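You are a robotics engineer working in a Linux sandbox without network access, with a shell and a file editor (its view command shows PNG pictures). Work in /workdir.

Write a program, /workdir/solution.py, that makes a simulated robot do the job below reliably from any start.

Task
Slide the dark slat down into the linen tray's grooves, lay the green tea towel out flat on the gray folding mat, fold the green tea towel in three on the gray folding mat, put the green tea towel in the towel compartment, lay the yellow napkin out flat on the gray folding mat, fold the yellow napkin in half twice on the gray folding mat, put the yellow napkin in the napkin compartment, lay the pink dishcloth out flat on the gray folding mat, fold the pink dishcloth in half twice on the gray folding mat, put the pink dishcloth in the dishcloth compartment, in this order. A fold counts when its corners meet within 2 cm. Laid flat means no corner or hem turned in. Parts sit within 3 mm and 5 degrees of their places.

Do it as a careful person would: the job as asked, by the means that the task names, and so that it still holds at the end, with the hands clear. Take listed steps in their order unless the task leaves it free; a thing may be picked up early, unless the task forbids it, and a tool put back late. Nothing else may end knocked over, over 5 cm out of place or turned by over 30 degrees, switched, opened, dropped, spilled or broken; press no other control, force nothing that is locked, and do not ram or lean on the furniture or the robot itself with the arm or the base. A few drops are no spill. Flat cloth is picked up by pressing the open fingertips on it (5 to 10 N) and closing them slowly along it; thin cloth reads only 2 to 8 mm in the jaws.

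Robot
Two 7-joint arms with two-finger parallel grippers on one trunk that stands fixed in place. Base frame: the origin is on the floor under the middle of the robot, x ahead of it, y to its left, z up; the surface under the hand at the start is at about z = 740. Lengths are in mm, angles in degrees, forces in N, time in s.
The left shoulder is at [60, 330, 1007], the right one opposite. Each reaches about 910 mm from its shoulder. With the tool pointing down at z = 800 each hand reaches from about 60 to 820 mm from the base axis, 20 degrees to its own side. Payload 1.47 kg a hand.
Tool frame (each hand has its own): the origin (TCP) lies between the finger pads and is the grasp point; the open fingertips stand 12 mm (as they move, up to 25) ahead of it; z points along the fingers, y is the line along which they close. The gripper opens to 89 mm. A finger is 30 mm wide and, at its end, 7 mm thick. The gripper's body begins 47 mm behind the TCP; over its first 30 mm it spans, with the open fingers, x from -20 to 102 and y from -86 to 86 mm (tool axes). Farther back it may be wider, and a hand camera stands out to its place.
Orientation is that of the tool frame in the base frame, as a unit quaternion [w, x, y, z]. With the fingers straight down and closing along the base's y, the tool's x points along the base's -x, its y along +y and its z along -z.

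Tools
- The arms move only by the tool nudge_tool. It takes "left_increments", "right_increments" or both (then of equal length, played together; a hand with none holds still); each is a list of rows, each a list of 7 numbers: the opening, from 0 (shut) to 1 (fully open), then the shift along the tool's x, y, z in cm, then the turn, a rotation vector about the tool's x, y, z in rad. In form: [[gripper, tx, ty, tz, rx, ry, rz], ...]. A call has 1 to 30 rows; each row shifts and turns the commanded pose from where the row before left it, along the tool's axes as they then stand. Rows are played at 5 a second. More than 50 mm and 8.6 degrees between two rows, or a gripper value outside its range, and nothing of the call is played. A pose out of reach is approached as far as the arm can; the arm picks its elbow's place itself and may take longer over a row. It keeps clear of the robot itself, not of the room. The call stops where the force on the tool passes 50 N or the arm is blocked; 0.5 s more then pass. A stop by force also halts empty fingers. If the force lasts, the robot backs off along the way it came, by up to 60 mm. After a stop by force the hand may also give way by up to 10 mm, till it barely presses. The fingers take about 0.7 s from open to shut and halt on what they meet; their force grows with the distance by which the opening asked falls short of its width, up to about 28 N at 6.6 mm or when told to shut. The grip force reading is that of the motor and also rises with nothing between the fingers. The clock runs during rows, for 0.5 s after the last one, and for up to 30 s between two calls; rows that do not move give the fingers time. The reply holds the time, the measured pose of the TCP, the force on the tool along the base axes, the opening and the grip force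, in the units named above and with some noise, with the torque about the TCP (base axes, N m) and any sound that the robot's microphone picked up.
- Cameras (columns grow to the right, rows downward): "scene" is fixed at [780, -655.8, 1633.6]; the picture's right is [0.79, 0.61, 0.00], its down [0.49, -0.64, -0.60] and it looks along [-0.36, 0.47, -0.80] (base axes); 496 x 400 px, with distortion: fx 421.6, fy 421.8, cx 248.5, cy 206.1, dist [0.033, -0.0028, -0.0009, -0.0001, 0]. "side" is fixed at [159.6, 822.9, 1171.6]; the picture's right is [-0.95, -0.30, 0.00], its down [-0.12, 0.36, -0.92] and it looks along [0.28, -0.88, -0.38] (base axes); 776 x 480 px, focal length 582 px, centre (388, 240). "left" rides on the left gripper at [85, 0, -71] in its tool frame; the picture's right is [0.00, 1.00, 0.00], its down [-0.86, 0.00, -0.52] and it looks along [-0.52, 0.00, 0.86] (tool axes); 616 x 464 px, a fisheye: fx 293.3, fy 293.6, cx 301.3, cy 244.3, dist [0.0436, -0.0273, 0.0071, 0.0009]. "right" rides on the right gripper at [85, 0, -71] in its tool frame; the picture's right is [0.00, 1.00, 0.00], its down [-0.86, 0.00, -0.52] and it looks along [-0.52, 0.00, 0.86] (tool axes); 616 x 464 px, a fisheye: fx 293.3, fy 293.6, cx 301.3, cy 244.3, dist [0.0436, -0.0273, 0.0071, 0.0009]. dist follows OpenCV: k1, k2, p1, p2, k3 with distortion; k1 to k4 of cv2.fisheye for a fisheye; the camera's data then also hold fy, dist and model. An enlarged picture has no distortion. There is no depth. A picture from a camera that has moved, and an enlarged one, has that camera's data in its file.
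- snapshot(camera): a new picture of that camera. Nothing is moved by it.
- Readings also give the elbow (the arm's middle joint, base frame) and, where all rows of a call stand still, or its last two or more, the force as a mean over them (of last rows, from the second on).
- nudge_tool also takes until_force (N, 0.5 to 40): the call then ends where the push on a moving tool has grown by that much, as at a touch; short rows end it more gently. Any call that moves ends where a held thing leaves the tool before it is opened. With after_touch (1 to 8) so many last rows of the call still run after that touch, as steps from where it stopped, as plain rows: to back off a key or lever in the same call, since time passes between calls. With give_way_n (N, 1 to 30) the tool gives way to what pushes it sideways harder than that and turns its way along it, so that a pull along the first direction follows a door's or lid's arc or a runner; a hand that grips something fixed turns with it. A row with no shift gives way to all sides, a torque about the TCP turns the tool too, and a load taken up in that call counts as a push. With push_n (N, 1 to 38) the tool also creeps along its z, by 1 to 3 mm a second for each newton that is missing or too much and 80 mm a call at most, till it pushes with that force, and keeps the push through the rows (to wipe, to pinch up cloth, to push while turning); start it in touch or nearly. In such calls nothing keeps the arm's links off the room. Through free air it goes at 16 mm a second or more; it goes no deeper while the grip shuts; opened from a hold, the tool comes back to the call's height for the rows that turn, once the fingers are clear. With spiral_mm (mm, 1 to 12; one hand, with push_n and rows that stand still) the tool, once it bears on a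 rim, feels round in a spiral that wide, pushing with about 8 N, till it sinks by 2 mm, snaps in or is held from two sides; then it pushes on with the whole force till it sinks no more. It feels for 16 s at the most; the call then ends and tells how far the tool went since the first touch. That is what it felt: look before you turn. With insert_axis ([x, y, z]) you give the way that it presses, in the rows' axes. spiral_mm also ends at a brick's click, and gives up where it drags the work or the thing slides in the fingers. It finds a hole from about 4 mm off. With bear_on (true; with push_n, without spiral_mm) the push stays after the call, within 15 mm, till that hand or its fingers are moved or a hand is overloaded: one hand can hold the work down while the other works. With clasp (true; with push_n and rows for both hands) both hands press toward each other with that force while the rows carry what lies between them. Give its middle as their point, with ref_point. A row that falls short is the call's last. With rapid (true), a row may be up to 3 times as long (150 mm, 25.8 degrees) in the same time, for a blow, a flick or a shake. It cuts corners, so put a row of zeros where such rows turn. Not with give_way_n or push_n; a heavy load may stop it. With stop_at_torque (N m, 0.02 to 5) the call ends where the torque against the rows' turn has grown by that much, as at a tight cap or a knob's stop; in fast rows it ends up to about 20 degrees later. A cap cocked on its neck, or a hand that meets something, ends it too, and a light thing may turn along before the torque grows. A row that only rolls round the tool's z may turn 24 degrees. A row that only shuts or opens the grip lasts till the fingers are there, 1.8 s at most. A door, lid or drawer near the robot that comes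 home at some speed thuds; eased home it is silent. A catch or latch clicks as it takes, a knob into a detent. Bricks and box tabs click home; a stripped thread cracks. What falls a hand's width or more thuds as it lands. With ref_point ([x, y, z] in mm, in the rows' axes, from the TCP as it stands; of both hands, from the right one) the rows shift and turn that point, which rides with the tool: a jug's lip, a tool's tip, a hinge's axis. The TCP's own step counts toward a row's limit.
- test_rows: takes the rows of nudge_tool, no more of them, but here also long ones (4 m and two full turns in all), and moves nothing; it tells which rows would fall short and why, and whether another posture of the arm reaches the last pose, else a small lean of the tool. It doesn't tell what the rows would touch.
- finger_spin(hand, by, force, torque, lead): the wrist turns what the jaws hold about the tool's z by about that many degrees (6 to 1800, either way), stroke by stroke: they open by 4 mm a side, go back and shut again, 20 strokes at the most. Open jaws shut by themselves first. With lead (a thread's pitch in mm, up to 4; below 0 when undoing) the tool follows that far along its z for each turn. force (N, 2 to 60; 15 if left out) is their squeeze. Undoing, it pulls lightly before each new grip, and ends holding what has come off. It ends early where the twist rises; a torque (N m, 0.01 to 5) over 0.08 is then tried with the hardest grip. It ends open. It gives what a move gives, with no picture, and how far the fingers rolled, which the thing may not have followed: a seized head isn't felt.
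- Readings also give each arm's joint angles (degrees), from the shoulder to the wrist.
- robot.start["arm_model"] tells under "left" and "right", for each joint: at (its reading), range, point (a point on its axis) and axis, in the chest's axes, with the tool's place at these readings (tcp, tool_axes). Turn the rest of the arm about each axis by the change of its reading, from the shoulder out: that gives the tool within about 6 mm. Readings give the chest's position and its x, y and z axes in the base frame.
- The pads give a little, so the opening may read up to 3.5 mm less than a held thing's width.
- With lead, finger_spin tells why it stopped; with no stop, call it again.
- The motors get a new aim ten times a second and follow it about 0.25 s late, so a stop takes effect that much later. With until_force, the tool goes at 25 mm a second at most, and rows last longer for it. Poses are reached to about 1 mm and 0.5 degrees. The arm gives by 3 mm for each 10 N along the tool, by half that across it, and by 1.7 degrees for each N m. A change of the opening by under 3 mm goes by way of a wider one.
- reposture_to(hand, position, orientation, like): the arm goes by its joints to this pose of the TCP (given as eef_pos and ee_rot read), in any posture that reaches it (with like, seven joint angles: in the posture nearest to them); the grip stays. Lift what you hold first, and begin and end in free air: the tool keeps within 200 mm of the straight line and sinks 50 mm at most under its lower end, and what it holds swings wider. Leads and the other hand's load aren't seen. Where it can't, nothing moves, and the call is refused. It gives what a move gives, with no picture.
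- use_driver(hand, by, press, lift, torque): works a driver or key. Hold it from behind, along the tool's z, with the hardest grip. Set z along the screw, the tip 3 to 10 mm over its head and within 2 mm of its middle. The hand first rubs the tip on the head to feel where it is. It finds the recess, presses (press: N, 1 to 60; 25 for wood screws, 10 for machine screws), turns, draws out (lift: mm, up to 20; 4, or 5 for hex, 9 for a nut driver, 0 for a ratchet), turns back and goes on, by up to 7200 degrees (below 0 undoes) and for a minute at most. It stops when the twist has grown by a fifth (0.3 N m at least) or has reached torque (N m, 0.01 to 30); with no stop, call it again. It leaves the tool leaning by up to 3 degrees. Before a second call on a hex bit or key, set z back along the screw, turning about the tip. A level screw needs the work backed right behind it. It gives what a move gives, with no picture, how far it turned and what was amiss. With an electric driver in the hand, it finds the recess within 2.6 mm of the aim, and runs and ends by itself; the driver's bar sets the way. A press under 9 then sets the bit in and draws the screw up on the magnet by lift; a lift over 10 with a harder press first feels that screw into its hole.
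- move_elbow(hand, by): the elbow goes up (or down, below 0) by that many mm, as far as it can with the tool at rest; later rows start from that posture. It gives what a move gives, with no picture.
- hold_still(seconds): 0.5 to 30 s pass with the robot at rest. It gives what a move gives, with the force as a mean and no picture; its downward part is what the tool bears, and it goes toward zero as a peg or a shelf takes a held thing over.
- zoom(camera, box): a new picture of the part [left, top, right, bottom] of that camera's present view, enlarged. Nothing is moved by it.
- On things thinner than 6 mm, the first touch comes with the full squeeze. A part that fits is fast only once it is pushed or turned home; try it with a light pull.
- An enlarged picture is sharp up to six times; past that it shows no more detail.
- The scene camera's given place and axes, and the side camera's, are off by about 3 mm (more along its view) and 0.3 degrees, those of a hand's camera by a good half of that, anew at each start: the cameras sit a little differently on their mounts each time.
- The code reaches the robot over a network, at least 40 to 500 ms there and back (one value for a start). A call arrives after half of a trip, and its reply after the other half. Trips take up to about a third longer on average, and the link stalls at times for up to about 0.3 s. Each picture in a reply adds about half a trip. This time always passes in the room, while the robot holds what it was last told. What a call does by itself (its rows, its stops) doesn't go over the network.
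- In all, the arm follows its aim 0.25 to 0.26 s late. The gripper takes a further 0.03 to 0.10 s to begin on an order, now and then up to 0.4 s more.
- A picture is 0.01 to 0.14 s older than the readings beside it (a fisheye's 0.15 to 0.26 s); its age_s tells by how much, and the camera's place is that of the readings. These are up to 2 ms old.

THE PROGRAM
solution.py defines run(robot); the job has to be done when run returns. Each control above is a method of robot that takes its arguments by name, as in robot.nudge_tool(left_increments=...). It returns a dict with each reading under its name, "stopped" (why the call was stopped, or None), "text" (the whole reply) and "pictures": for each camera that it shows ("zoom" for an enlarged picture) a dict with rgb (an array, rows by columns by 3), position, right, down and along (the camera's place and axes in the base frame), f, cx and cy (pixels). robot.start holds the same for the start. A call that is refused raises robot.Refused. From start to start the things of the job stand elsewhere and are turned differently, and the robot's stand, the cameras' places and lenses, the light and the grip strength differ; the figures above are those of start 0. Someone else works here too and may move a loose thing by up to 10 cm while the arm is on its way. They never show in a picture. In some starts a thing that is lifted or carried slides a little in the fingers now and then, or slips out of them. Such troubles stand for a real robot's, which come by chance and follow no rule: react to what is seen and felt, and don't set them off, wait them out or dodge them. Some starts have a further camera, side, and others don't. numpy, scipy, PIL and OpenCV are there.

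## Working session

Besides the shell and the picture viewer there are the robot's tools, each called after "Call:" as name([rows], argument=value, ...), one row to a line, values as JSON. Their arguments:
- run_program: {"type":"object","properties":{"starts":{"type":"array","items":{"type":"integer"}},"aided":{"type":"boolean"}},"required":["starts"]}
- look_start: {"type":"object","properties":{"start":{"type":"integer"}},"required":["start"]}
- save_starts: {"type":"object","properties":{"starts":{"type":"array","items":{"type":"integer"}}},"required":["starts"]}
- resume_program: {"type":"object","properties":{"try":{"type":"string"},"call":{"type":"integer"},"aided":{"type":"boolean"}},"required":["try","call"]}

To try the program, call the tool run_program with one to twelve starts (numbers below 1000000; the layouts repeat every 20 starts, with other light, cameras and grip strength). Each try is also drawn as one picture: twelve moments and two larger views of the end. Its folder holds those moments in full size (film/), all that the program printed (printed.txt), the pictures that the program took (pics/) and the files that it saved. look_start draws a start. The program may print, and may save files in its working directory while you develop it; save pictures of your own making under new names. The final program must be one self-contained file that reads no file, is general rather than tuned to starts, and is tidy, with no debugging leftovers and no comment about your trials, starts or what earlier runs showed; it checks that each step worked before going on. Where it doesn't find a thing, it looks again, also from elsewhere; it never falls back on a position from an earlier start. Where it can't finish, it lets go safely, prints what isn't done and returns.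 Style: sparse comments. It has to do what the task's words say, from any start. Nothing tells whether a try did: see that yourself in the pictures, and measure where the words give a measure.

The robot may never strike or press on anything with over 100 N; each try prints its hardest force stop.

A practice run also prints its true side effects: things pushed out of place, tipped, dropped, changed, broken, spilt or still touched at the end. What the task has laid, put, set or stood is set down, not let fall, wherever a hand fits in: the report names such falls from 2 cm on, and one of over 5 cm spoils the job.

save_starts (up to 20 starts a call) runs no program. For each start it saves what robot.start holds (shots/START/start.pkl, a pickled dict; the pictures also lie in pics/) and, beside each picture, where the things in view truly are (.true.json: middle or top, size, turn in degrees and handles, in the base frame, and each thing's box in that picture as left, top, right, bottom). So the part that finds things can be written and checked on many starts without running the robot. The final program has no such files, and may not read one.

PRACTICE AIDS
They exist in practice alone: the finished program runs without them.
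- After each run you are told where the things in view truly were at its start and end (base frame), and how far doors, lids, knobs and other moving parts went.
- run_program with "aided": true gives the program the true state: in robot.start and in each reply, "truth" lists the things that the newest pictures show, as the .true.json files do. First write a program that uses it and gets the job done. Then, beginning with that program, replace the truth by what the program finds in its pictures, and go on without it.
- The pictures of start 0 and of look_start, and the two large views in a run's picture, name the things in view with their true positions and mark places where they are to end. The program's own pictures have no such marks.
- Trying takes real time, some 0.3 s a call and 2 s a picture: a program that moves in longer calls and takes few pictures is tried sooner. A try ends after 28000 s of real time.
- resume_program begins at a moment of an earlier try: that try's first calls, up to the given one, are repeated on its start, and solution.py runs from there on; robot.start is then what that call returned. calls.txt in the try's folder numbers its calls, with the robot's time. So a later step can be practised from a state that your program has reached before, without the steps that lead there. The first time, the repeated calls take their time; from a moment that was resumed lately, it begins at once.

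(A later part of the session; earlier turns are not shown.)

```bash
cd /workdir && cat dev/p3_hold.py dev/p4_bench.py dev/p6_fingers.py
```

```text
# Balls that enclose a hand: tool x, tool y, height above the fingertips, radius.
BULK = np.array([[0, 0, 85, 45], [0, 25, 105, 40], [0, -25, 105, 40], [0, 0, 150, 45],
                 [85, 0, 95, 22], [0, 0, 200, 52], [0, 0, 265, 55]], float)


def clearance(poses):
    left, right = (tcp + (BULK[:, :3] * [1, 1, -1] + [0, 0, TIP]) @ axes.T
                   for tcp, axes in (p.frame() for p in poses.values()))
    return (np.linalg.norm(left[:, None] - right, axis=2) - BULK[:, 3:] - BULK[:, 3]).min()


def sag(pose):
    """How much lower than their middle the leaning fingertips reach."""
    ridge = heading(pose.yaw)
    return np.abs(np.sin(np.radians([pose.lean @ ridge, pose.lean @ perp(ridge)]))) @ [15.0, pose.w / 2]


def track(*stages):
    return {h: [stage[h] for stage in stages] for h in stages[0]}


def crossed(places):
    """Whether the nearer hand is so far on the other's side that the arms would meet."""
    return len(places) == 2 and any(
        SIDE[h] * p[1] < -190 and p[0] < places[OTHER[h]][0] + 40 and SIDE[h] * (p[1] - places[OTHER[h]][1]) < 130
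        for h, p in places.items())


class Hold:
    """One or two pinches on a line of a cloth; `way` is the bearing from the cloth's body toward that line.

    The fingers close across the line, or else along the given bearings, which run roughly along it."""

    def __init__(self, spots, way, along=None):
        self.spots, self.hands, self.offset = spots, list(spots), 90 if along else 0
        self.centre = np.mean(list(spots.values()), axis=0)
        self.gap, self.line, self.base = 0.0, way + 90, {}
        if len(spots) == 2:
            self.gap = dist(*spots.values())
            self.line = 90 + wrap(bearing(spots["left"] - spots["right"]) - 90)
        self.flip = math.copysign(90, wrap(way - self.line))
        self.way = self.line + self.flip
        self.twist = {h: float(np.clip(wrap(along[h] - self.line, 180), -45, 45)) if along else 0.0 for h in spots}

    @classmethod
    def pairs(cls, spots, way, along=None):
        """Both ways to share two spots between the hands."""
        return [cls({h: spots[i] for h, i in zip(HANDS, order)}, way,
                    along and {h: along[i] for h, i in zip(HANDS, order)}) for order in ((0, 1), (1, 0))]

    def line_for(self, way):
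        near = 90 if self.gap else self.line
        return near + wrap(way - self.flip - near)

    def places(self, centre, line, gap=None):
        half = heading(line) * (self.gap if gap is None else gap) / 2
        return {h: centre + SIDE[h] * half for h in self.hands}

    def suit(self, goals, level=True):
        """Turns the hands so that the wrists can follow to the goals (centre, way); gives the strain of that."""
        stages = [(self.spots, self.line)]
        stages += [(self.places(centre, self.line_for(way)), self.line_for(way)) for centre, way in goals]
        if self.gap and any(abs(line - 90) > 110 or crossed(places) for places, line in stages):
            return math.inf
        turns = [[(max(abs(wrist_turn(h, places[h], line + base)) for places, line in stages), base)
                  for base in range(self.offset - 720, 721, 180)] for h in self.hands]
        best = math.inf, None
        for choice in itertools.product(*(sorted(t)[:2] for t in turns)):
            self.base = {h: base for h, (_, base) in zip(self.hands, choice)}
            turn, poses = max(choice)[0], self.grips(44, level=level)
            if poses and turn < 160:
                strain = max(turn - 100, 0) ** 2 / 20 + turn / 20
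                strain += sum(np.linalg.norm(p.lean) * (3 if 0 < self.gap < 120 else 0.5)
                              + 4 * max(230 - stretch_of(h, p), 0) for h, p in poses.items())
                best = min(best, (strain, self.base), key=lambda option: option[0])
        self.base = best[1]
        reach = max(dist(xy, SHOULDER[h][:2]) for places, _ in stages for h, xy in places.items())
        return best[0] + 0.3 * max(reach - 700, 0) + 0.1 * abs(stages[-1][1] - self.line)

    def steer(self, start, end, way):
        """For one hand: of the turn toward that way, keeps as much as the wrist can make from start to end."""
        hand = self.hands[0]
        first, last = (wrist_turn(hand, xy, self.line_for(way) + self.base[hand]) for xy in (start, end))
        turn, room = (first + last) / 2, 145 - abs(last - first) / 2
        self.base[hand] += float(np.clip(wrap(turn), -room, room)) - turn

    def inward(self, hand, pose):
        """The direction along the held line from this hand toward the other."""
        return -SIDE[hand] * heading(pose.yaw - self.base[hand])

    def apart(self, poses, level, least=0):
        """Leans the hands away from each other till they are clear; None if that is not enough."""
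        for tilt in range(least, 27, 2):
            out = {}
            for h, p in poses.items():
                out[h] = reaching(h, p.but(lean=p.lean + self.inward(h, p) * tilt), heading(p.yaw) if level else None)
            if not self.gap or clearance(out) > 14:
                return out
        return None

    def grips(self, opening, lean=0.0, level=True):
        for share in (1.0, 0.6, 0.3, 0.0):
            poses = {h: Pose(*xy, MAT_Z, self.line + share * self.twist[h] + self.base[h],
                             *(-lean * heading(self.way)), opening) for h, xy in self.spots.items()}
            if share and any(abs(wrist_turn(h, p.xy, p.yaw)) > 140 for h, p in poses.items()):
                continue
            poses = self.apart(poses, level)
            if poses:
                return poses
        return None

    def poses(self, centre, z, way, gap=None, lean=(0.0, 0.0), level=False):
        line = self.line_for(way)
        places = self.places(centre, line, gap)
        forearm = round(np.clip((185 - self.gap) / 8, 0, 5) * abs(heading(line)[0])) if self.gap else 0
        poses = self.apart({h: Pose(*xy, z, line + self.base[h], *lean) for h, xy in places.items()}, level, forearm)
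        if not poses:
            raise Setback("the hands would meet")
        return poses


def easiest(holds, goals, level=True):
    """The hold that strains the arms least on the way to the goals."""
    strains = [hold.suit(goals, level) for hold in holds]
    if min(strains) == math.inf:
        raise Setback("the hands cannot reach round the cloth")
    return holds[int(np.argmin(strains))]


def rectangle(points, foot, size):
    """A level block over a patch of points, with its long side along its y and its x away from the robot."""
    centre, sides, angle = cv2.minAreaRect(points.astype(np.float32))
    return Box.level(centre, foot, wrap(angle + 90 * (sides[0] > sides[1]), 180), size)


class Bench:
    """What the hand cameras have shown of the mat, the tray and the loose things."""
    GROOVE, DIVIDER = 169.0, -15.0  # along the tray from its middle, toward the end with the slat

    def __init__(self, rig):
        self.rig, self.white = rig, {}
        self.mat = self.tray = None
        self.slat_end, self.napkin_inner = 1, True
        self.plans = []

    def view(self, hand):
        picture = self.rig.snapshot(hand)
        if hand not in self.white:
            self.white[hand] = white_of(picture)
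        return picture, clear_part(picture, self.rig.aim[hand].w), self.white[hand]

    @staticmethod
    def above(hand, xy, z=1040.0):
        """The pose that puts the hand's camera over a place."""
        return reaching(hand, Pose(xy[0] - 70, xy[1], z, SIDE[hand] * 180, 12, 0, FULL_OPEN))

    def parked(self, hand, out=0.0):
        return Pose(400, SIDE[hand] * (330 + out) - 40, 980, SIDE[hand] * 180, w=self.rig.aim[hand].w)

    def withdraw(self):
        """Opens the hands and takes them up, apart and to their sides, one at a time."""
        rig = self.rig
        rig.move({h: p.but(w=max(p.w, 40), up=3) for h, p in rig.aim.items()}, rest=1)
        for h in sorted(HANDS, key=lambda h: -rig.aim[h].x):
            p, gap = rig.aim[h], rig.aim[h].xy - rig.aim[OTHER[h]].xy
            p = p.but(z=max(p.z, 850))
            rig.move({h: [p, p.but(xy=p.xy + unit(gap) * np.clip(280 - np.linalg.norm(gap), 0, 70), z=max(p.z, 900))]})
        for h in sorted(HANDS, key=lambda h: SIDE[h] * rig.aim[h].y + rig.aim[h].x / 2):
            rig.move({h: self.parked(h)})

    def overview(self, attempt=0):
        """Looks at the whole bench with both hands, from other places at each attempt."""
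        x, y = ((590, 190), (520, 300), (640, 150))[attempt % 3]
        self.rig.travel({h: self.above(h, (x, SIDE[h] * y - 70)) for h in HANDS}, rest=1)
        views = [self.view(h) for h in HANDS]
        for h in HANDS:
            self.rig.tidy_arm(h)
        self.plans = [Plan(view, (550, -50), (620, 1200), 762, 2.0) for view in views]
        return views

    def survey(self):
        for attempt in range(3):
            views = self.overview(attempt)
            self.tray, self.mat = self.locate("tray", TRAY_SIZE), self.locate("mat", MAT_SIZE)
            if self.tray and self.mat:
                break
        else:
            raise Setback("the tray or the mat is not in sight")
        nearest = lambda at: min(views, key=lambda view: dist(view[0]["position"], at))
        ends = {end: self.tray.at(y=end * self.GROOVE) for end in (1, -1)}
        self.slat_end = max(ends, key=lambda end: self.ribs(nearest(ends[end]), self.tray, end)[1])
        inner, outer = (self.lettering(nearest(box.centre), box) for box in self.compartments()[1:])
        self.napkin_inner = inner > outer
        log("SURVEY", self.tray.xy.round(1), round(self.tray.yaw, 1), self.mat.xy.round(1), round(self.mat.yaw, 1), self.slat_end, round(inner, 1), round(outer, 1))  # DEV

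    def locate(self, name, size):
        patches = [patch for plan in self.plans for patch in plan.patches(name, 0.15 * size[0] * size[1])[:1]]
        for points in [np.vstack(patches), *patches] if patches else ():
            box, match = rectangle(points, TABLE_Z, size).fitted(self.plans, name, (8, 8, 0, 0, 0, 2), 3)
            if match > 0.8:
                return box
        return None

    def recheck_tray(self, view):
        """Follows the tray if the view shows that it was moved."""
        plan = Plan(view, self.tray.centre, (420, 940), 762, 2.0)
        tray, match = self.tray.fitted([plan], "tray", (8, 8, 0, 0, 0, 1))
        log("TRAY", (tray.xy - self.tray.xy).round(1), round(tray.yaw, 1), round(match, 2))  # DEV
        if match > 0.85 and np.abs(tray.corners() - self.tray.corners()).max() > 9:
            self.tray = tray

    def ribs(self, view, tray, end):
        """How far along the tray the groove in its far wall is, by the bright tops of its ribs, and how clearly."""
        wall = TRAY_SIZE[0] / 2 - WALL
        plan = Plan(view, tray.at(wall, end * self.GROOVE), (80, 80), RIM_Z, 0.5)
        along = end * self.GROOVE + np.arange(-28, 28.1, 0.25)
        offset = np.abs(np.arange(-15, 15.1, 0.25))
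        tops, sides = np.abs(offset - 8.3) < 1.9, (offset < 4.2) | (offset > 12.4)
        best = 0.0, end * self.GROOVE
        for inset in np.arange(0.5, 6, 0.5):
            strip = [[tray.at(wall - inset - k, y)[:2] for y in along] for k in (-1.5, 0, 1.5)]
            profile = np.log(plan.sample(plan.light, strip).mean(0) + 4)
            answer = np.convolve(profile, tops / tops.sum() - sides / sides.sum(), "valid")
            best = max(best, (answer.max(), along[60 + answer.argmax()]))
        return best[::-1]

    @staticmethod
    def lettering(view, box):
        """The height of the label in a compartment; the shorter word has the taller letters."""
        plan = Plan(view, box.centre, (240, 240), TRAY_FLOOR)
        cells = [[box.at(x, y)[:2] for y in range(-55, 56)] for x in range(-55, 56)]
        strokes = np.abs(np.diff(np.log(plan.sample(plan.light, cells) + 4), axis=1)).mean(1)
        strokes = np.maximum(strokes - np.median(strokes), 0)
        return strokes[strokes > 0.25 * strokes.max()].sum() / (strokes.max() + 1e-9)

    def compartments(self):
        """The long compartment, then the small ones from the inner to the outer."""
        end = TRAY_SIZE[1] / 2 - WALL / 2
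        walls = self.slat_end * np.array([-end, self.DIVIDER, self.GROOVE, end])
        return [Box.level(self.tray.at(y=(a + b) / 2)[:2], TRAY_FLOOR, self.tray.yaw,
                          (TRAY_SIZE[0] - 2 * WALL, abs(b - a) - WALL, RIM_Z - TRAY_FLOOR))
                for a, b in zip(walls, walls[1:])]

    def compartment(self, name):
        return self.compartments()[0 if name == "green" else 1 if (name == "yellow") == self.napkin_inner else 2]

    def floor(self, xy):
        if self.tray.covers(xy, -WALL):
            return TRAY_FLOOR
        return MAT_Z if self.mat.covers(xy, 10) else TABLE_Z

    def in_wall(self, pose):
        """Whether the fingers at this pose would stand in a wall of the tray."""
        tcp, axes = pose.frame()
        points = tcp + np.array([(x, side * (pose.w / 2 + 8 + 0.45 * back), TIP - back) for x in (-15, 0, 15)
                                 for side in np.linspace(-1, 1, 13) for back in (0, 18, 36)]) @ axes.T
        inside = np.any([box.covers(points[:, :2], -3) for box in self.compartments()], axis=0)
        return bool((self.tray.covers(points[:, :2], 3) & ~inside & (points[:, 2] < RIM_Z + 2)).any())

    def overlap(self, pose):
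        """How far the lowered fingers of a hand that is outside the tray reach over its near wall."""
        x, y = self.tray.local(pose.xy)
        if abs(y) > TRAY_SIZE[1] / 2 + 25 or self.tray.covers(pose.xy, -WALL):
            return -1.0
        ridge = np.abs(heading(pose.yaw - self.tray.yaw))
        behind = -40 * np.tan(np.radians(pose.lean)) @ heading(self.tray.yaw)
        return x + max(behind, 0) + ridge @ [15, pose.w / 2 + 25] + TRAY_SIZE[0] / 2 + 5

    def off_tray(self, poses):
        return {h: p.but(xy=p.xy - heading(self.tray.yaw) * max(self.overlap(p), 0)) for h, p in poses.items()}


class Fingers:
    """Ways to take hold of cloth on the bench and to let go of it."""

    def __init__(self, bench):
        self.bench, self.rig = bench, bench.rig

    def lowered(self, pose, cloth):
        return pose.but(z=self.bench.floor(pose.xy) + tip_lead(pose.w) + sag(pose) + cloth)

    def press(self, low, force, hover=True):
        """Sets the fingertips down; gives the poses at which they press with that force."""
        rig = self.rig
        if hover:
            for h in set(HANDS) - set(low):
                if dist(rig.aim[h][:3], self.bench.parked(h)[:3]) > 130:
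                    rig.travel({h: self.bench.parked(h)})
            rig.travel({h: p.but(up=90) for h, p in low.items()})
        rig.go({h: [p.but(up=12), p.but(up=-0.5)] for h, p in low.items()}, step=[45, 6], rest=2)
        return self.feel(low, force)

    def feel(self, hands, force):
        rig = self.rig
        for _ in range(4):
            light = [h for h in hands if rig.force(h)[2] < 2]
            if not light:
                break
            rig.go({h: rig.aim[h].but(up=-2 * (h in light)) for h in hands}, rest=2)
        log("PRESS", [(h, round(rig.force(h)[2], 1)) for h in hands])  # DEV
        return {h: rig.aim[h].but(up=0.3 * (rig.force(h)[2] - force)) for h in hands}

    def pinch(self, grips, layers=1, pushes=None, force=9):
        """Gathers the cloth into a ridge; with `pushes`, one finger stays put and the other shoves the cloth to it."""
        rig = self.rig
        steps = max(4, math.ceil(max(p.w for p in grips.values()) / 10))
        low = {h: self.lowered(p, (layers + 1) / 2) for h, p in self.bench.off_tray(grips).items()}

        def closing(h, p, k):
            shut, last = min(k / steps, 1), k > steps
            shift = pushes[h] * (p.w / 2 * shut + 1.2 * last) if pushes else heading(p.yaw) * 1.5 * (k % 2)
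            return p.but(xy=p.xy + shift, w=p.w * (1 - (k - 1) / steps),
                         up=tip_lead(p.w * (1 - shut)) - tip_lead(p.w) + 0.8 * last)

        for attempt in range(2):
            down = self.press(low, force, hover=not attempt)
            paths = {h: [closing(h, p, k) for k in range(1, steps + 2)] for h, p in down.items()}
            why = rig.move({h: [*path, path[-1], path[-1].but(up=8)] for h, path in paths.items()}, rest=2)
            if why and "left the tool" not in why:
                raise Setback(why)
            log("PINCH", [(h, rig.width(h)) for h in low])  # DEV
            low = {h: p.but(w=p.w + 10, xy=p.xy + (pushes[h] * 12 if pushes else 0))
                   for h, p in low.items() if rig.width(h) < 0.7}
            if not low:
                return
            low = self.bench.off_tray(low)
            rig.go({h: [rig.aim[h].but(up=12), p.but(up=12)] for h, p in low.items()}, rest=1)
        raise Setback("the fingers closed on nothing")

    def check(self, hands):
        if min(self.rig.width(h) for h in hands) < 0.6:
            raise Setback("the cloth slipped out")

    def smooth_open(self, strokes, opening, layers=1):
        """Presses the ridge down and opens; with a stroke of length 1, one finger stays put and the other wipes."""
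        rig = self.rig
        rig.go({h: self.lowered(rig.aim[h], layers - 1) for h in strokes}, step=5, rest=2)
        paths, steps = {}, max(5, math.ceil(opening / 10))
        for h, p in self.feel(strokes, 6).items():
            spare = p.z - self.lowered(p, 0).z
            path = [self.lowered(p.but(xy=p.xy + strokes[h] * w / 2, w=w), spare)
                    for w in np.linspace(0, opening, steps + 1)]
            end = path[-1].but(xy=path[-1].xy + strokes[h] * 1.5)
            paths[h] = [q.but(w=before.w) for before, q in zip(path, path[1:])] + [end, end.but(up=15), end.but(up=80)]
        rig.go(paths)

    def trimmed(self, hand):
        """The commanded pose, shifted by what the arm falls short of it."""
        aim = self.rig.aim[hand]
        return aim.but(**dict(zip("xyz", 2 * np.array(aim[:3]) - self.rig.measured(hand)[:3])))

    def tip_over(self, hands, way, layers, stroke=36):
        """Opens just above the cloth and moves on, so that the ridge falls that way and becomes the crease."""
        strokes = (2, 0, 12), (8, 0, 24), (20, 0, 24), (36, 2, 24), (stroke + 1, 2, 24), (stroke + 3, 20, 24), (stroke, 80, 24)
        paths = {}
        for h in hands:
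            p, short = self.rig.aim[h], min(self.trimmed(h).z - self.rig.aim[h].z, 4)
            paths[h] = [self.lowered(p.but(xy=p.xy + heading(way) * on, w=w), 3 + 1.5 * layers + up + 0.7 * short)
                        for on, up, w in strokes]
        self.rig.go(paths)

    def roll_out(self, hands, way, opening, stroke):
        """Opens the leaning fingers and sweeps the lower one under the ridge, which rolls out to the edge."""
        ahead, opened = heading(way), {}
        for h in hands:
            p = self.rig.aim[h]
            level, rise = heading(p.lean @ ahead) * opening / 2
            opened[h] = p.but(xy=p.xy + ahead * level, up=rise, w=opening)
        self.rig.go(opened, least=2, rest=1)
        self.rig.go({h: [p.but(xy=p.xy + ahead * stroke, up=up) for up in (1, 70)] for h, p in opened.items()}, step=[10, 35])

    def wipe(self, hand, grip, way, length, layers=1):
        """Holds the cloth down with one finger while the other wipes along it."""
        length -= max(self.bench.overlap(grip.but(xy=grip.xy + way * length / 2, w=length)) - 4, 0) * 1.4
        self.rig.travel({OTHER[hand]: self.bench.parked(OTHER[hand]), hand: grip.but(up=90)})
        self.rig.go({hand: grip.but(up=12)})
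        self.smooth_open({hand: way}, max(length, 10), layers)
```

```bash
cd /workdir && cat dev/p5_slat.py; cat dev/build.sh dev/st.sh dev/t.py; cat dev/mock.py; nproc
```

```text
def framed(hand, tcp, axes, width):
    """The pose of that tool frame, with the wrist as near to its middle as it can be."""
    return pose_of(tcp, axes, width, -wrist_turn(hand, tcp[:2], 0.0))


def aimed(hand, tips, fingers, closing, width):
    """The pose with the fingers and their closing along those lines, whichever way round turns the wrist less."""
    poses = [framed(hand, tips - TIP * fingers, np.column_stack([np.cross(y, fingers), y, fingers]), width)
             for y in (closing, -closing)]
    return min(poses, key=lambda p: abs(wrist_turn(hand, p.xy, p.yaw)))


def carrying(hand, pose, held, goal):
    """The pose that brings a block, held as it is at this pose, to the goal."""
    tcp, axes = pose.frame()
    turn = goal.axes @ held.axes.T
    return framed(hand, goal.centre + turn @ (tcp - held.centre), turn @ axes, pose.w)


def backed(pose, by, **fields):
    """The pose drawn back along its fingers."""
    return Pose(*(np.array(pose[:3]) - by * pose.frame()[1][:, 2]), *pose[3:]).but(**fields)


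class Slat:
    """Takes the slat from wherever it is and slides it down into the tray's grooves."""
    HALF, TILT = SLAT_SIZE[0] / 2, 4.0
    ENTRY = RIM_Z - TRAY_FLOOR
    CARRY = 50.0  # over the rim, with room for the slat to slide in the fingers

    def __init__(self, bench):
        self.bench, self.rig = bench, bench.rig
        self.hand = self.grip = self.held = None  # who has the slat, and both their poses at one moment
        self.drags = 0

    def seat(self, tray=None, along=None):
        tray = tray or self.bench.tray
        along = self.bench.slat_end * Bench.GROOVE if along is None else along
        return Box(tray.at(y=along, z=TRAY_FLOOR - TABLE_Z + (SLAT_SIZE[2] - TRAY_SIZE[2]) / 2), tray.axes, SLAT_SIZE)

    def pose_for(self, goal):
        return carrying(self.hand, self.grip, self.held, goal)

    def install(self):
        """One hand inserts the slat while the one at the tray's near end watches."""
        worker, missed = "right" if self.bench.slat_end > 0 else "left", None
        for attempt in range(14):
            try:
                if attempt:
                    self.bench.overview(1 + attempt // 4)
                    self.bench.tray = self.bench.locate("tray", TRAY_SIZE) or self.bench.tray
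                slat = self.find()
                self.hand = worker if SIDE[worker] * slat.xy[1] > -200 else OTHER[worker]
                if not self.in_grooves(slat):
                    stuck, missed = missed is not None and dist(missed, slat.centre) < 12, slat.centre
                    if not self.take(slat, stuck):
                        missed = None
                        continue
                    missed = None
                    if VAR.get("drop"):  # DEV
                        hand = self.hand; p = self.rig.aim[hand]; g = self.pose_for(self.seat().moved((-15, -45, 86, 0, 0, 0)))  # DEV
                        g = Pose(*(np.array(p) + VAR.pop("drop") * (np.array(g) - p))); self.rig.move({hand: [g, g.but(w=20), g.but(w=20), g.but(w=20, up=30), g.but(up=30)]}, rest=3); self.check()  # DEV
                    if self.hand != worker or abs(slat.axes[2, 2]) < 0.95:
                        self.let_go()
                        continue
                    self.insert()
                if self.settled():
                    return True
            except Setback as e:
                log("SETBACK slat", e)  # DEV
                self.let_go()
        return False

    def let_go(self):
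        """Opens the hands, after standing the slat on the mat if one of them has it."""
        rig, hand = self.rig, self.hand
        if self.held and rig.aim[hand].w < 1 and rig.width(hand) > 4:
            low = self.pose_for(Box.level(self.bench.mat.xy, MAT_Z - 12, self.bench.mat.yaw, SLAT_SIZE))
            high = max(rig.aim[hand].z, low.z + 105)
            rig.move({hand: [rig.aim[hand].but(z=high), low.but(z=high), low.but(up=55)],
                      OTHER[hand]: self.bench.parked(OTHER[hand])}, rest=1)
            rig.move({hand: low}, step=5, until_force=4)
        self.held = None
        opened = {h: p.but(w=min(rig.width(h) + 25, FULL_OPEN)) for h, p in rig.aim.items()}
        rig.move({h: [p, p, backed(p, 70 * (p.z < 920))] for h, p in opened.items()})

    def find(self):
        """The slat's pose, from a view on each side of it."""
        mat = self.bench.mat
        seen = [p for plan in self.bench.plans for p in plan.patches("slat", 600)
                if 80 < np.linalg.norm(np.ptp(p, axis=0)) < 260
                and mat.local(p.mean(0))[0] > -140 and dist(p.mean(0), mat.xy) < 580]
        for patch in sorted(seen, key=lambda p: abs(np.linalg.norm(np.ptp(p, axis=0)) - 190))[:3]:
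            centre = patch.mean(0)
            along = np.linalg.svd(patch - centre, full_matrices=False)[2][0]
            hand = "left" if centre[1] > 60 else "right"
            plans = []
            for side in (1, -1):
                self.rig.travel({hand: self.bench.above(hand, centre + side * 105 * perp(along) + [30, 0], 930),
                                 OTHER[hand]: self.bench.parked(OTHER[hand], 60)}, rest=1)
                plans.append(Plan(self.bench.view(hand), centre, (360, 360), 765))
            parts = [min(found, key=lambda p: dist(p.mean(0), centre))
                     for found in (plan.patches("slat", 500) for plan in plans) if found]
            if not parts:
                continue
            rough = Box.level(np.mean([p.mean(0) for p in parts], axis=0), 745, bearing(along), SLAT_SIZE)
            tries = [rough.moved((0, 0, -0.2 * abs(roll), roll, 0, 0)).fitted(plans, "slat", (8, 8, 10, 15, 8, 6), 1)
                     for roll in (0, 45, -45, 90)]
            slat, match = max(tries, key=lambda t: t[1])[0].fitted(plans, "slat", (3, 3, 4, 6, 3, 2))
            log("FIND", slat.centre.round(1), round(slat.yaw, 1), slat.axes[2].round(2), round(match, 2))  # DEV
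            if match > 0.65 and TABLE_Z - 5 < slat.centre[2] < RIM_Z + 32:
                return self.at_rest(slat, plans)
        raise Setback("the slat is not in sight")

    def at_rest(self, slat, plans):
        """A slat that nearly stands or nearly lies on the bench does so exactly."""
        floor, height = self.bench.floor(slat.xy), slat.centre[2]
        if abs(slat.axes[2, 2]) > 0.98 and height < floor + 45:
            return Box.level(slat.xy, np.clip(height - SLAT_SIZE[2] / 2, floor + 3, floor + 10), slat.yaw, SLAT_SIZE)
        if height < floor + 10:
            lying = Box.level(slat.xy, floor + (SLAT_SIZE[1] - SLAT_SIZE[2]) / 2, slat.yaw, SLAT_SIZE)
            return lying.moved((0, 0, 0, 90, 0, 0)).fitted(plans, "slat", (3, 0, 3, 0, 2, 0))[0]
        return slat

    def in_grooves(self, slat):
        offset = self.seat().axes.T @ (slat.centre - self.seat().centre)
        return (np.abs(offset) < (8, 8, 20)).all() and abs(slat.axes[:, 1] @ self.seat().axes[:, 1]) > 0.995

    def take(self, slat, stuck):
        """Gets the slat into a hand by its upper edge, or else only drags it into the open; tells which."""
        if abs(slat.axes[2, 2]) > (0.999 if stuck else 0.85):
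            self.take_standing(slat)
            return True
        up = slat.axes[:, 1] * np.sign(slat.axes[2, 1])
        grips = [aimed(self.hand, slat.at(x) - up * 8, -up, slat.axes[:, 2], 68.0) for x in (48, -48)]
        grips = [grip for grip in grips if not self.bench.in_wall(grip)]
        if grips and up[2] > 0.88 and not stuck:
            self.take_lying(slat, min(grips, key=lambda grip: dist(grip.xy, self.bench.mat.xy) - 4 * grip.z))
            return True
        self.drag(slat)
        return False

    def edge_grip(self, hand, slat, depth):
        """The grip on the middle of the upper edge, leaning so that the grooves are in easy reach."""
        up = slat.axes[:, 2] * np.sign(slat.axes[2, 2])
        grip = aimed(hand, slat.centre + up * (SLAT_SIZE[2] / 2 - depth), -up, slat.axes[:, 1], 30.0)
        along = grip.frame()[1][:, 0]
        lean = math.radians(12)
        grip = aimed(hand, np.array(grip[:3]), along * math.sin(lean) - up * math.cos(lean), slat.axes[:, 1], 30.0)
        return grip, Box(slat.centre, np.column_stack([along, np.cross(up, along), up]), SLAT_SIZE)

    def take_standing(self, slat):
        rig, hand = self.rig, self.hand
        for _ in range(3):
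            grip, held = self.edge_grip(hand, slat, 32)
            rig.travel({hand: backed(grip, 85)}, rest=1)
            rig.tidy_arm(hand)
            plan = Plan(self.bench.view(hand), slat.centre, (300, 300), 780)
            again, match = slat.fitted([plan], "slat", (3, 3, 0, 0, 0, 1))
            log("HOVER", (again.xy - slat.xy).round(1), round(match, 2))  # DEV
            if match < 0.45:
                raise Setback("the slat was moved")
            if abs((again.centre - slat.centre) @ slat.axes[:, 1]) < 6:
                break
            slat = again
        rig.go({hand: backed(grip, 42)})
        self.close(hand, grip, SLAT_SIZE[1], 1.5)
        self.grip, self.held = rig.aim[hand], held
        rise = RIM_Z + self.CARRY - slat.corners()[:, 2].min()
        rig.go({hand: [self.grip.but(up=18), self.grip.but(up=rise)]}, step=[9, 35])

    def close(self, hand, grip, width, back):
        """Feels its way to the grip, draws back a little from whatever it meets, and shuts the fingers."""
        rig = self.rig
        if rig.move({hand: grip}, step=5, until_force=5):
            rig.go({hand: backed(rig.measured(hand), back)})
        rig.go({hand: rig.aim[hand].but(w=0)}, rest=1)
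        log("GRIP", rig.width(hand), rig.force(hand))  # DEV
        if not width - 4 < rig.width(hand) < width + 2:
            rig.go({hand: rig.aim[hand].but(w=min(rig.width(hand) + 20, FULL_OPEN))})
            raise Setback("the fingers missed the slat")

    def take_lying(self, slat, grip):
        """Lifts the slat by its two edges and passes it to the other hand."""
        rig, giver, taker = self.rig, self.hand, OTHER[self.hand]
        rig.travel({giver: backed(grip, 100)}, rest=1)
        rig.tidy_arm(giver)
        rig.go({giver: backed(grip, 50)})
        self.close(giver, grip, SLAT_SIZE[2], tip_lead(SLAT_SIZE[2]) - tip_lead(grip.w))
        grip = rig.aim[giver]
        along, _, down = grip.frame()[1].T
        across = np.cross(along, down) * SIDE[taker]
        held = Box(slat.centre, np.column_stack([along, np.cross(across, along), across]), SLAT_SIZE)
        shown = Box.level(self.bench.mat.xy, 830, 0, SLAT_SIZE).moved((0, 0, 0, -45 * SIDE[taker], 0, 0))
        take, shown = self.edge_grip(taker, shown, 30)
        rig.go({giver: [backed(grip, 20), backed(grip, 90)]}, step=[10, 30])
        rig.go({giver: carrying(giver, grip, held, shown), taker: backed(take, 110, w=40)}, step=40)
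        rig.go({taker: backed(take, 40, w=40)})
        self.close(taker, take.but(w=40), SLAT_SIZE[1], 1.5)
        self.hand, self.grip, self.held = taker, rig.aim[taker], shown
        p = rig.aim[giver].but(w=72)
        rig.go({giver: [p, backed(p, 2), backed(p, 110)]})
        rig.travel({giver: self.bench.parked(giver)})

    def drag(self, slat):
        """Draws the slat away from walls with the shut fingertips, so that it lies flat and free."""
        rig, bench, hand = self.rig, self.bench, self.hand
        goal, far = bench.mat.xy, 80.0
        if bench.tray.covers(slat.xy, -WALL):
            goal, far = min((box.xy for box in bench.compartments()), key=lambda xy: dist(xy, slat.xy)), 50.0
        shift = heading(bearing(goal - slat.xy) + (0, 45, -45)[self.drags % 3]) * np.clip(dist(goal, slat.xy), 20, far)
        down, across = np.array([0, 0, -1.0]), np.array([*perp(heading(slat.yaw)), 0])
        spots = [aimed(hand, slat.at(x, 0, z), down, across, 0.0) for z in (0, 12, -12) for x in (0, 55, -55)]
        spot = sorted(spots, key=bench.in_wall)[self.drags // 2 % 3]
        self.drags += 1
        rig.travel({hand: spot.but(up=110)}, rest=1)
        rig.tidy_arm(hand)
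        rig.go({hand: spot.but(z=max(spot.z + 30, RIM_Z + 10))})
        rig.move({hand: spot.but(z=bench.floor(spot.xy) + 3)}, step=5, until_force=4)
        rig.move({hand: rig.aim[hand].but(xy=spot.xy + shift)}, step=6, push_n=7)
        rig.aim[hand] = rig.measured(hand)
        rig.travel({hand: rig.aim[hand].but(up=110)}, rest=1)

    def side_pose(self, hand):
        """Where a hand's camera looks at the slat's face in the grooves."""
        out = SIDE[hand] * self.bench.tray.axes[:2, 1]
        return Pose(*self.seat().at(-12, SIDE[hand] * 160)[:2], 850, self.bench.tray.yaw + SIDE[hand] * 90,
                    *(-50 * out), FULL_OPEN)

    def from_side(self, hand, lift):
        """The slat's offset along itself, its height over its seat and its tilt, against the tray in one picture."""
        plan = Plan(self.bench.view(hand), self.seat().centre, (360, 640), 790 + lift / 4)
        seat = self.seat(self.bench.tray.fitted([plan], "tray", (3, 3, 3, 0, 0, 1))[0])
        slat, match = seat.moved((0, 0, lift, 0, 0, 0)).fitted([plan], "slat", (5, 0, 7, 0, 4, 0), 3)
        shift, _, height = seat.axes.T @ (slat.centre - seat.centre)
        log("SIDE %.1f %.1f tilt %.1f match %.2f" % (shift, height - lift, -math.degrees(math.asin(slat.axes[2, 0])), match), (seat.centre - self.seat().centre).round(1))  # DEV
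        return shift, height, -math.degrees(math.asin(slat.axes[2, 0])), match

    def groove(self):
        """The slat's seat as the camera of the hand that holds it shows it."""
        rig, bench, hand, other = self.rig, self.bench, self.hand, OTHER[self.hand]
        for _ in range(3):
            beside = self.seat().moved((-15, SIDE[hand] * 45, self.ENTRY + self.CARRY, 0, 0, 0))
            rig.go({hand: self.pose_for(beside), other: backed(self.side_pose(other), 60).but(up=30)}, step=40, rest=1)
            self.check()
            view = bench.view(hand)
            plan = Plan(view, beside.centre, (460, 800), 775, 1.5)
            tray, match = bench.tray.fitted([plan], "tray", (8, 8, 0, 0, 0, 1))
            log("FRONT", (tray.xy - bench.tray.xy).round(1), round(tray.yaw, 2), round(match, 2))  # DEV
            if match < 0.85:
                raise Setback("the tray is not where it was")
            if np.abs(tray.corners() - bench.tray.corners()).max() < 14:
                break
            bench.tray = tray
        along, clearness = bench.ribs(view, tray, bench.slat_end)
        there = Box(beside.centre + rig.measured(hand).frame()[0] - rig.aim[hand].frame()[0], beside.axes, SLAT_SIZE)
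        plan = Plan(view, beside.centre, (260, 80), beside.centre[2] + 12, 0.5)
        shown, match = there.fitted([plan], "slat", (3, 2, 3, 0, 0, 0))
        aside = (shown.centre - there.centre) @ there.axes[:, 1] if match > 0.5 else 0.0
        log("RIBS %.1f %.2f aside %.1f %.2f" % (along, clearness, aside, match), "y", round(tray.at(y=along - aside)[1], 1))  # DEV
        return self.seat(tray, along - aside) if clearness > 0.2 else self.seat()

    def line_up(self, seat):
        """Brings the slat over the grooves in two steps, and sees at each how it sits in the fingers."""
        rig, hand, other = self.rig, self.hand, OTHER[self.hand]
        for over in (self.CARRY, 15):
            rig.go({hand: self.pose_for(seat.moved((0, 0, self.ENTRY + over, 0, 0, 0))),
                    other: self.side_pose(other).but(up=over - 15)}, step=30, rest=2)
            shift, height, tilt, match = self.from_side(other, self.ENTRY + over)
            if match < 0.55:
                raise Setback("the slat is not where the fingers should have it")
            error = np.subtract(rig.measured(hand)[:3], rig.aim[hand][:3])
            self.grip = rig.aim[hand] = rig.aim[hand].but(xy=rig.aim[hand].xy + error[:2], up=error[2])
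            self.held = seat.moved((shift, error @ seat.axes[:, 1], height, 0, tilt, 0))
            if (self.grip[:3] - self.held.centre) @ self.held.axes[:, 2] > 15 \
                    or not -3 < self.pose_for(seat).lean @ seat.axes[:2, 0] < 26:
                raise Setback("the slat has slid in the fingers")

    def insert(self):
        """Dips the far end into its groove, moves it to the wall, levels the slat and pushes it down."""
        rig, hand = self.rig, self.hand
        for aside in (0.0, 0.0, 1.5, -1.5, 3.0, -3.0):
            seat = self.groove()
            self.line_up(seat)

            def at(shift, depth, tilt=0.0):
                slat = seat.moved((0, 0, 0, 0, tilt, 0))
                corner = seat.at(self.HALF + shift, aside, self.ENTRY - depth - SLAT_SIZE[2] / 2)
                return self.pose_for(slat._replace(centre=slat.centre + corner - slat.at(self.HALF, 0, -SLAT_SIZE[2] / 2)))

            rig.reach(hand, at(-2.3, -5, self.TILT), 8)
            if not self.feel(at(-2.3, 6.5, self.TILT), 2.0, 3.0):
                self.feel(at(4.5, 6.5, self.TILT), 1.0, 2.0)
                shift = np.subtract(rig.measured(hand)[:3], at(0, 6.5, self.TILT)[:3]) @ seat.axes[:, 0] - 0.6
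                log("WALL %.1f" % shift)  # DEV
                rig.go({hand: at(shift, 6.5, 2.6)})
                if not self.feel([at(shift, 6.5), at(shift, 12)], 1.5, 4.0, turn=0.5) \
                        and self.push_home(at(shift, self.ENTRY)):
                    return self.release()
            log("BLOCKED", np.round(rig.measured(hand)[:3], 1), rig.force(hand), rig.last[hand + "_moment"])  # DEV
            rig.go({hand: [rig.aim[hand].but(z=self.grip.z), rig.aim[hand].but(z=self.grip.z + 35)]}, step=[10, 35])
        raise Setback("the slat does not enter the grooves")

    def feel(self, path, step, force, turn=8.0):
        """A slow move with the slat; tells whether it met something."""
        why = self.rig.move({self.hand: path}, step=step, turn=turn, until_force=force)
        self.check()
        return bool(why)

    def check(self):
        if self.rig.width(self.hand) < 3:
            raise Setback("the slat slipped out")

    def push_home(self, home):
        for force in (7, 11):
            self.feel(home.but(up=-3), 4.0, force)
            log("HOME %.1f" % (self.rig.measured(self.hand).z - home.z), self.rig.force(self.hand))  # DEV
            if self.rig.measured(self.hand).z < home.z + 5:
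                return True
        return self.rig.measured(self.hand).z < home.z + 12

    def release(self):
        p, self.held = self.rig.aim[self.hand].but(w=28), None
        self.rig.go({self.hand: [p, p.but(up=2), p.but(up=70)]})

    def settled(self):
        """Presses on the slat's top to feel that it is down, and checks from the side that it is level."""
        rig, hand, other = self.rig, self.hand, OTHER[self.hand]
        top = Pose(*self.seat().xy, TRAY_FLOOR + SLAT_SIZE[2], self.bench.tray.yaw + SIDE[hand] * 180, 8, 0, 0)
        for force in (6, 14):
            rig.travel({hand: top.but(up=45), other: self.side_pose(other)}, rest=1)
            rig.go({hand: top.but(up=20)})
            rig.move({hand: top.but(up=-4)}, step=4, until_force=force)
            proud = rig.measured(hand).z - sag(top) - top.z
            rig.go({hand: top.but(up=75)}, rest=1)
            shift, height, tilt, match = self.from_side(other, 0.0)
            log("PROUD %.1f" % proud)  # DEV
            down = match > 0.6 and abs(shift) < 6 and abs(tilt) < 2 and (proud < 2.2 or height < 2)
            if down:
                break
        rig.travel({hand: top.but(up=160), other: backed(self.side_pose(other), 150)})
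        return down
#!/bin/bash
cd /workdir; cat dev/p[0-9]_*.py > solution.py; python3 -m py_compile solution.py && wc -l solution.py
cd /workdir; for d in runs/$1_start*; do echo -n "${d##*start}: "; grep -h -E '^(STATE|SETBACK)' $d/log.txt | awk '$1=="SETBACK"{printf "! "; next} {if($2!=c){printf "[%s] ",substr($2,1,1); c=$2}; if($3=="None")printf "."; else printf " %s@%s ", $3, $4; t=$4} END{print " end", t}'; done
import sys,os,glob,traceback; sys.path.insert(0,'/workdir/dev'); os.makedirs('/tmp/mk',exist_ok=True); os.chdir('/tmp/mk')
from mock import *
src=''.join(open(f).read() for f in sorted(glob.glob('/workdir/dev/p[0-9]_*.py')))
Mock.zoom=lambda s,camera,box:{'pictures':{'zoom':{'rgb':np.full((4,4,3),9,np.uint8)}}}
a,b=int(sys.argv[1]),int(sys.argv[2])
for idx in range(a,b):
    rng=np.random.default_rng(idx)
    name='GYK'[idx%3]; n={'G':'green','Y':'yellow','K':'pink'}[name]
    heap={'G':rect((374,-418),110,170,10),'Y':rect((387,293),120,170,30),'K':rect((540,346),80,170,0)}[name]
    def blob():
        k=rng.integers(3,8); t=np.sort(rng.uniform(0,6.28,k)); r=rng.uniform(70,190,k)
        return np.c_[400+rng.normal(0,25)+0.75*r*np.cos(t),-70+rng.normal(0,40)+r*np.sin(t)]
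    cone=[[[390,-250],[310,0],[480,120],[500,-40]] if idx%2 else rect((400,-70),240,200,25*idx)]
    if idx>=6: cone+=[blob() for _ in range(3)]
    c=np.array([400,-70])+(rng.normal(0,8,2) if idx>=6 else 0); y=rng.normal(0,4)
    L={'Y':260,'K':256}.get(name)
    seq=[heap]+cone+([rect(c,250,416,y),rect(c,270,416,y),rect((400,-70),270,416,2),rect((400,60),270,140),rect((652,-314),140,270)] if name=='G' else [rect(c,L,235,y),rect(c,L,L,y),rect((400,-70),L,L,3),rect((404,-10),L,130,y),rect((454,-10),130,130,y),rect((454,-10),130,130,y),rect((454,-10),130,130,y),rect((652,-53 if name=='Y' else 131),130,130)])
    g={}; exec(src.replace('{"green": jobs[1:], "yellow": jobs[2:], "pink": jobs[:1:-1]}[VAR["cloth"]]','jobs[1:]'),g); m=Mock(idx%20,[[(n,p)] for p in seq]); m.t=31
    def survey(self): self.tray=g['Box'].level((652,-130),740,0,g['TRAY_SIZE']); self.mat=g['Box'].level((401,-70),740,0,g['MAT_SIZE'])
    g['Bench'].survey=survey; g['Bench'].recheck_tray=lambda s,v:None; g['Slat'].install=lambda s:True
    g["DEV_LIMIT"]=900; g['CLOTHS']={n:g['CLOTHS'][n]}
    oplan=g['Rig'].plan
    def plan(self,*a):
        c=oplan(self,*a)
        for h,ps in c.items():
            j=max(abs(g['wrist_turn'](h,p.xy,p.yaw)) for p in ps[1:]); st=max(g['stretch_of'](h,p) for p in ps[1:])
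            if j>160 or st>645: print('  LIMIT',idx,h,round(j),round(st),np.round(ps[-1]),[f.name for f in traceback.extract_stack()[-6:-2]])
        return c
    g['Rig'].plan=plan
    try: g['run'](m)
    except Exception: traceback.print_exc(limit=-3)
    print('==',idx,n,round(m.t),m.k,len(seq),g['SAVED'])
"""Kinematic stand-in for the robot: catches program errors before a real try."""
import pickle,json,numpy as np,cv2,math
from scipy.spatial.transform import Rotation as R
COL={'green':(70,120,60),'yellow':(200,160,45),'pink':(205,120,135)}
class Refused(Exception): pass
class Mock:
    Refused=Refused
    def __init__(s,start,script):
        s.start=pickle.load(open(f'/workdir/shots/{start}/start.pkl','rb'))
        s.start['truth']=json.load(open(f'/workdir/shots/{start}/pics/000_scene.true.json'))['things']
        s.p={};s.r={};s.w={};s.t=0;s.script=list(script);s.k=0
        for h in('left','right'):
            s.p[h]=np.array(s.start[h+'_eef_pos'],float);w,x,y,z=s.start[h+'_ee_rot'];s.r[h]=R.from_quat([x,y,z,w]).as_matrix();s.w[h]=89
        s.rays={}
    def reply(s,stopped=None):
        o={'time_s':s.t,'stopped':stopped,'text':'x','pictures':{}}
        for h in s.p:
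            x,y,z,w=R.from_matrix(s.r[h]).as_quat();o[h+'_eef_pos']=s.p[h].tolist();o[h+'_ee_rot']=[w,x,y,z];o[h+'_width']=max(s.w[h],4.)
            o[h+'_force']=[0,0,6 if s.p[h][2]<778 else 0];o[h+'_joint angles']=[0]*7;o[h+'_grip_force']=10;o[h+'_moment']=[0,0,0]
        return o
    def nudge_tool(s,left_increments=None,right_increments=None,rapid=False,until_force=None,**k):
        n=0
        for h,rows in(('left',left_increments),('right',right_increments)):
            if not rows: continue
            assert 1<=len(rows)<=30; assert n in(0,len(rows)); n=len(rows)
            was=s.w[h]
            for r in rows[:2] if until_force else rows:
                m=3 if rapid else 1
                assert np.isfinite(r).all() and np.linalg.norm(r[1:4])<=5*m and np.linalg.norm(r[4:])<=math.radians(8.6*m) and 0<=r[0]<=1,r
                s.p[h]=s.p[h]+s.r[h]@np.array(r[1:4])*10;s.r[h]=s.r[h]@R.from_rotvec(r[4:]).as_matrix();s.w[h]=r[0]*89
                if was<1 and s.w[h]>5 and s.p[h][2]<800 and (s.t>30): s.opened=True
                if abs(s.w[h]-8)<.01 and s.p[h][2]<775: s.opened=True
                was=s.w[h]
        s.t+=n*.2+.6
        return s.reply("force row's line" if until_force else None)
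    def hold_still(s,seconds): s.t+=seconds; return s.reply()
    def zoom(s,camera,box): return {'pictures':{}}
    def snapshot(s,camera):
        if getattr(s,'opened',0): s.k=min(s.k+1,len(s.script)-1); s.opened=False
        pic=dict(s.start['pictures'][camera])
        if camera in s.p:
            A=s.r[camera];pic['position']=s.p[camera]+A@[85,0,-71];pic['right']=A@[0,1,0];pic['down']=A@[-.855,0,-.518];pic['along']=A@[-.518,0,.855]
            if camera not in s.rays:
                v,u=np.mgrid[:464,:616];a=(u-pic['cx'])/pic['f'];b=(v-pic['cy'])/pic['fy'];td=np.hypot(a,b)+1e-9;t=td.copy()
                for i in range(8): t=td/(1+sum(k*t**(2*j+2) for j,k in enumerate(pic['dist'])))
                s.rays[camera]=np.dstack([a/td*np.sin(t),b/td*np.sin(t),np.cos(t)])
            d=s.rays[camera]@np.array([pic['right'],pic['down'],pic['along']]);q=pic['position']+d*((745-pic['position'][2])/np.minimum(d[...,2],-1e-3))[...,None]
            tex=np.full((1000,1400,3),90,np.uint8)
            for name,poly in s.script[s.k]: cv2.fillPoly(tex,[np.int32(np.array(poly)[:,::-1]+[700,0])],COL[name])
            pic['rgb']=cv2.remap(tex,np.float32(q[...,1]+700),np.float32(q[...,0]),cv2.INTER_LINEAR,borderValue=(90,90,90))
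        return {'pictures':{camera:pic},'truth':s.start['truth']}
def rect(c,a,b,deg=0):
    t=math.radians(deg);M=np.array([[math.cos(t),-math.sin(t)],[math.sin(t),math.cos(t)]])
    return np.array(c)+np.array([[-a,-b],[a,-b],[a,b],[-a,b]])/2@M.T
2
```

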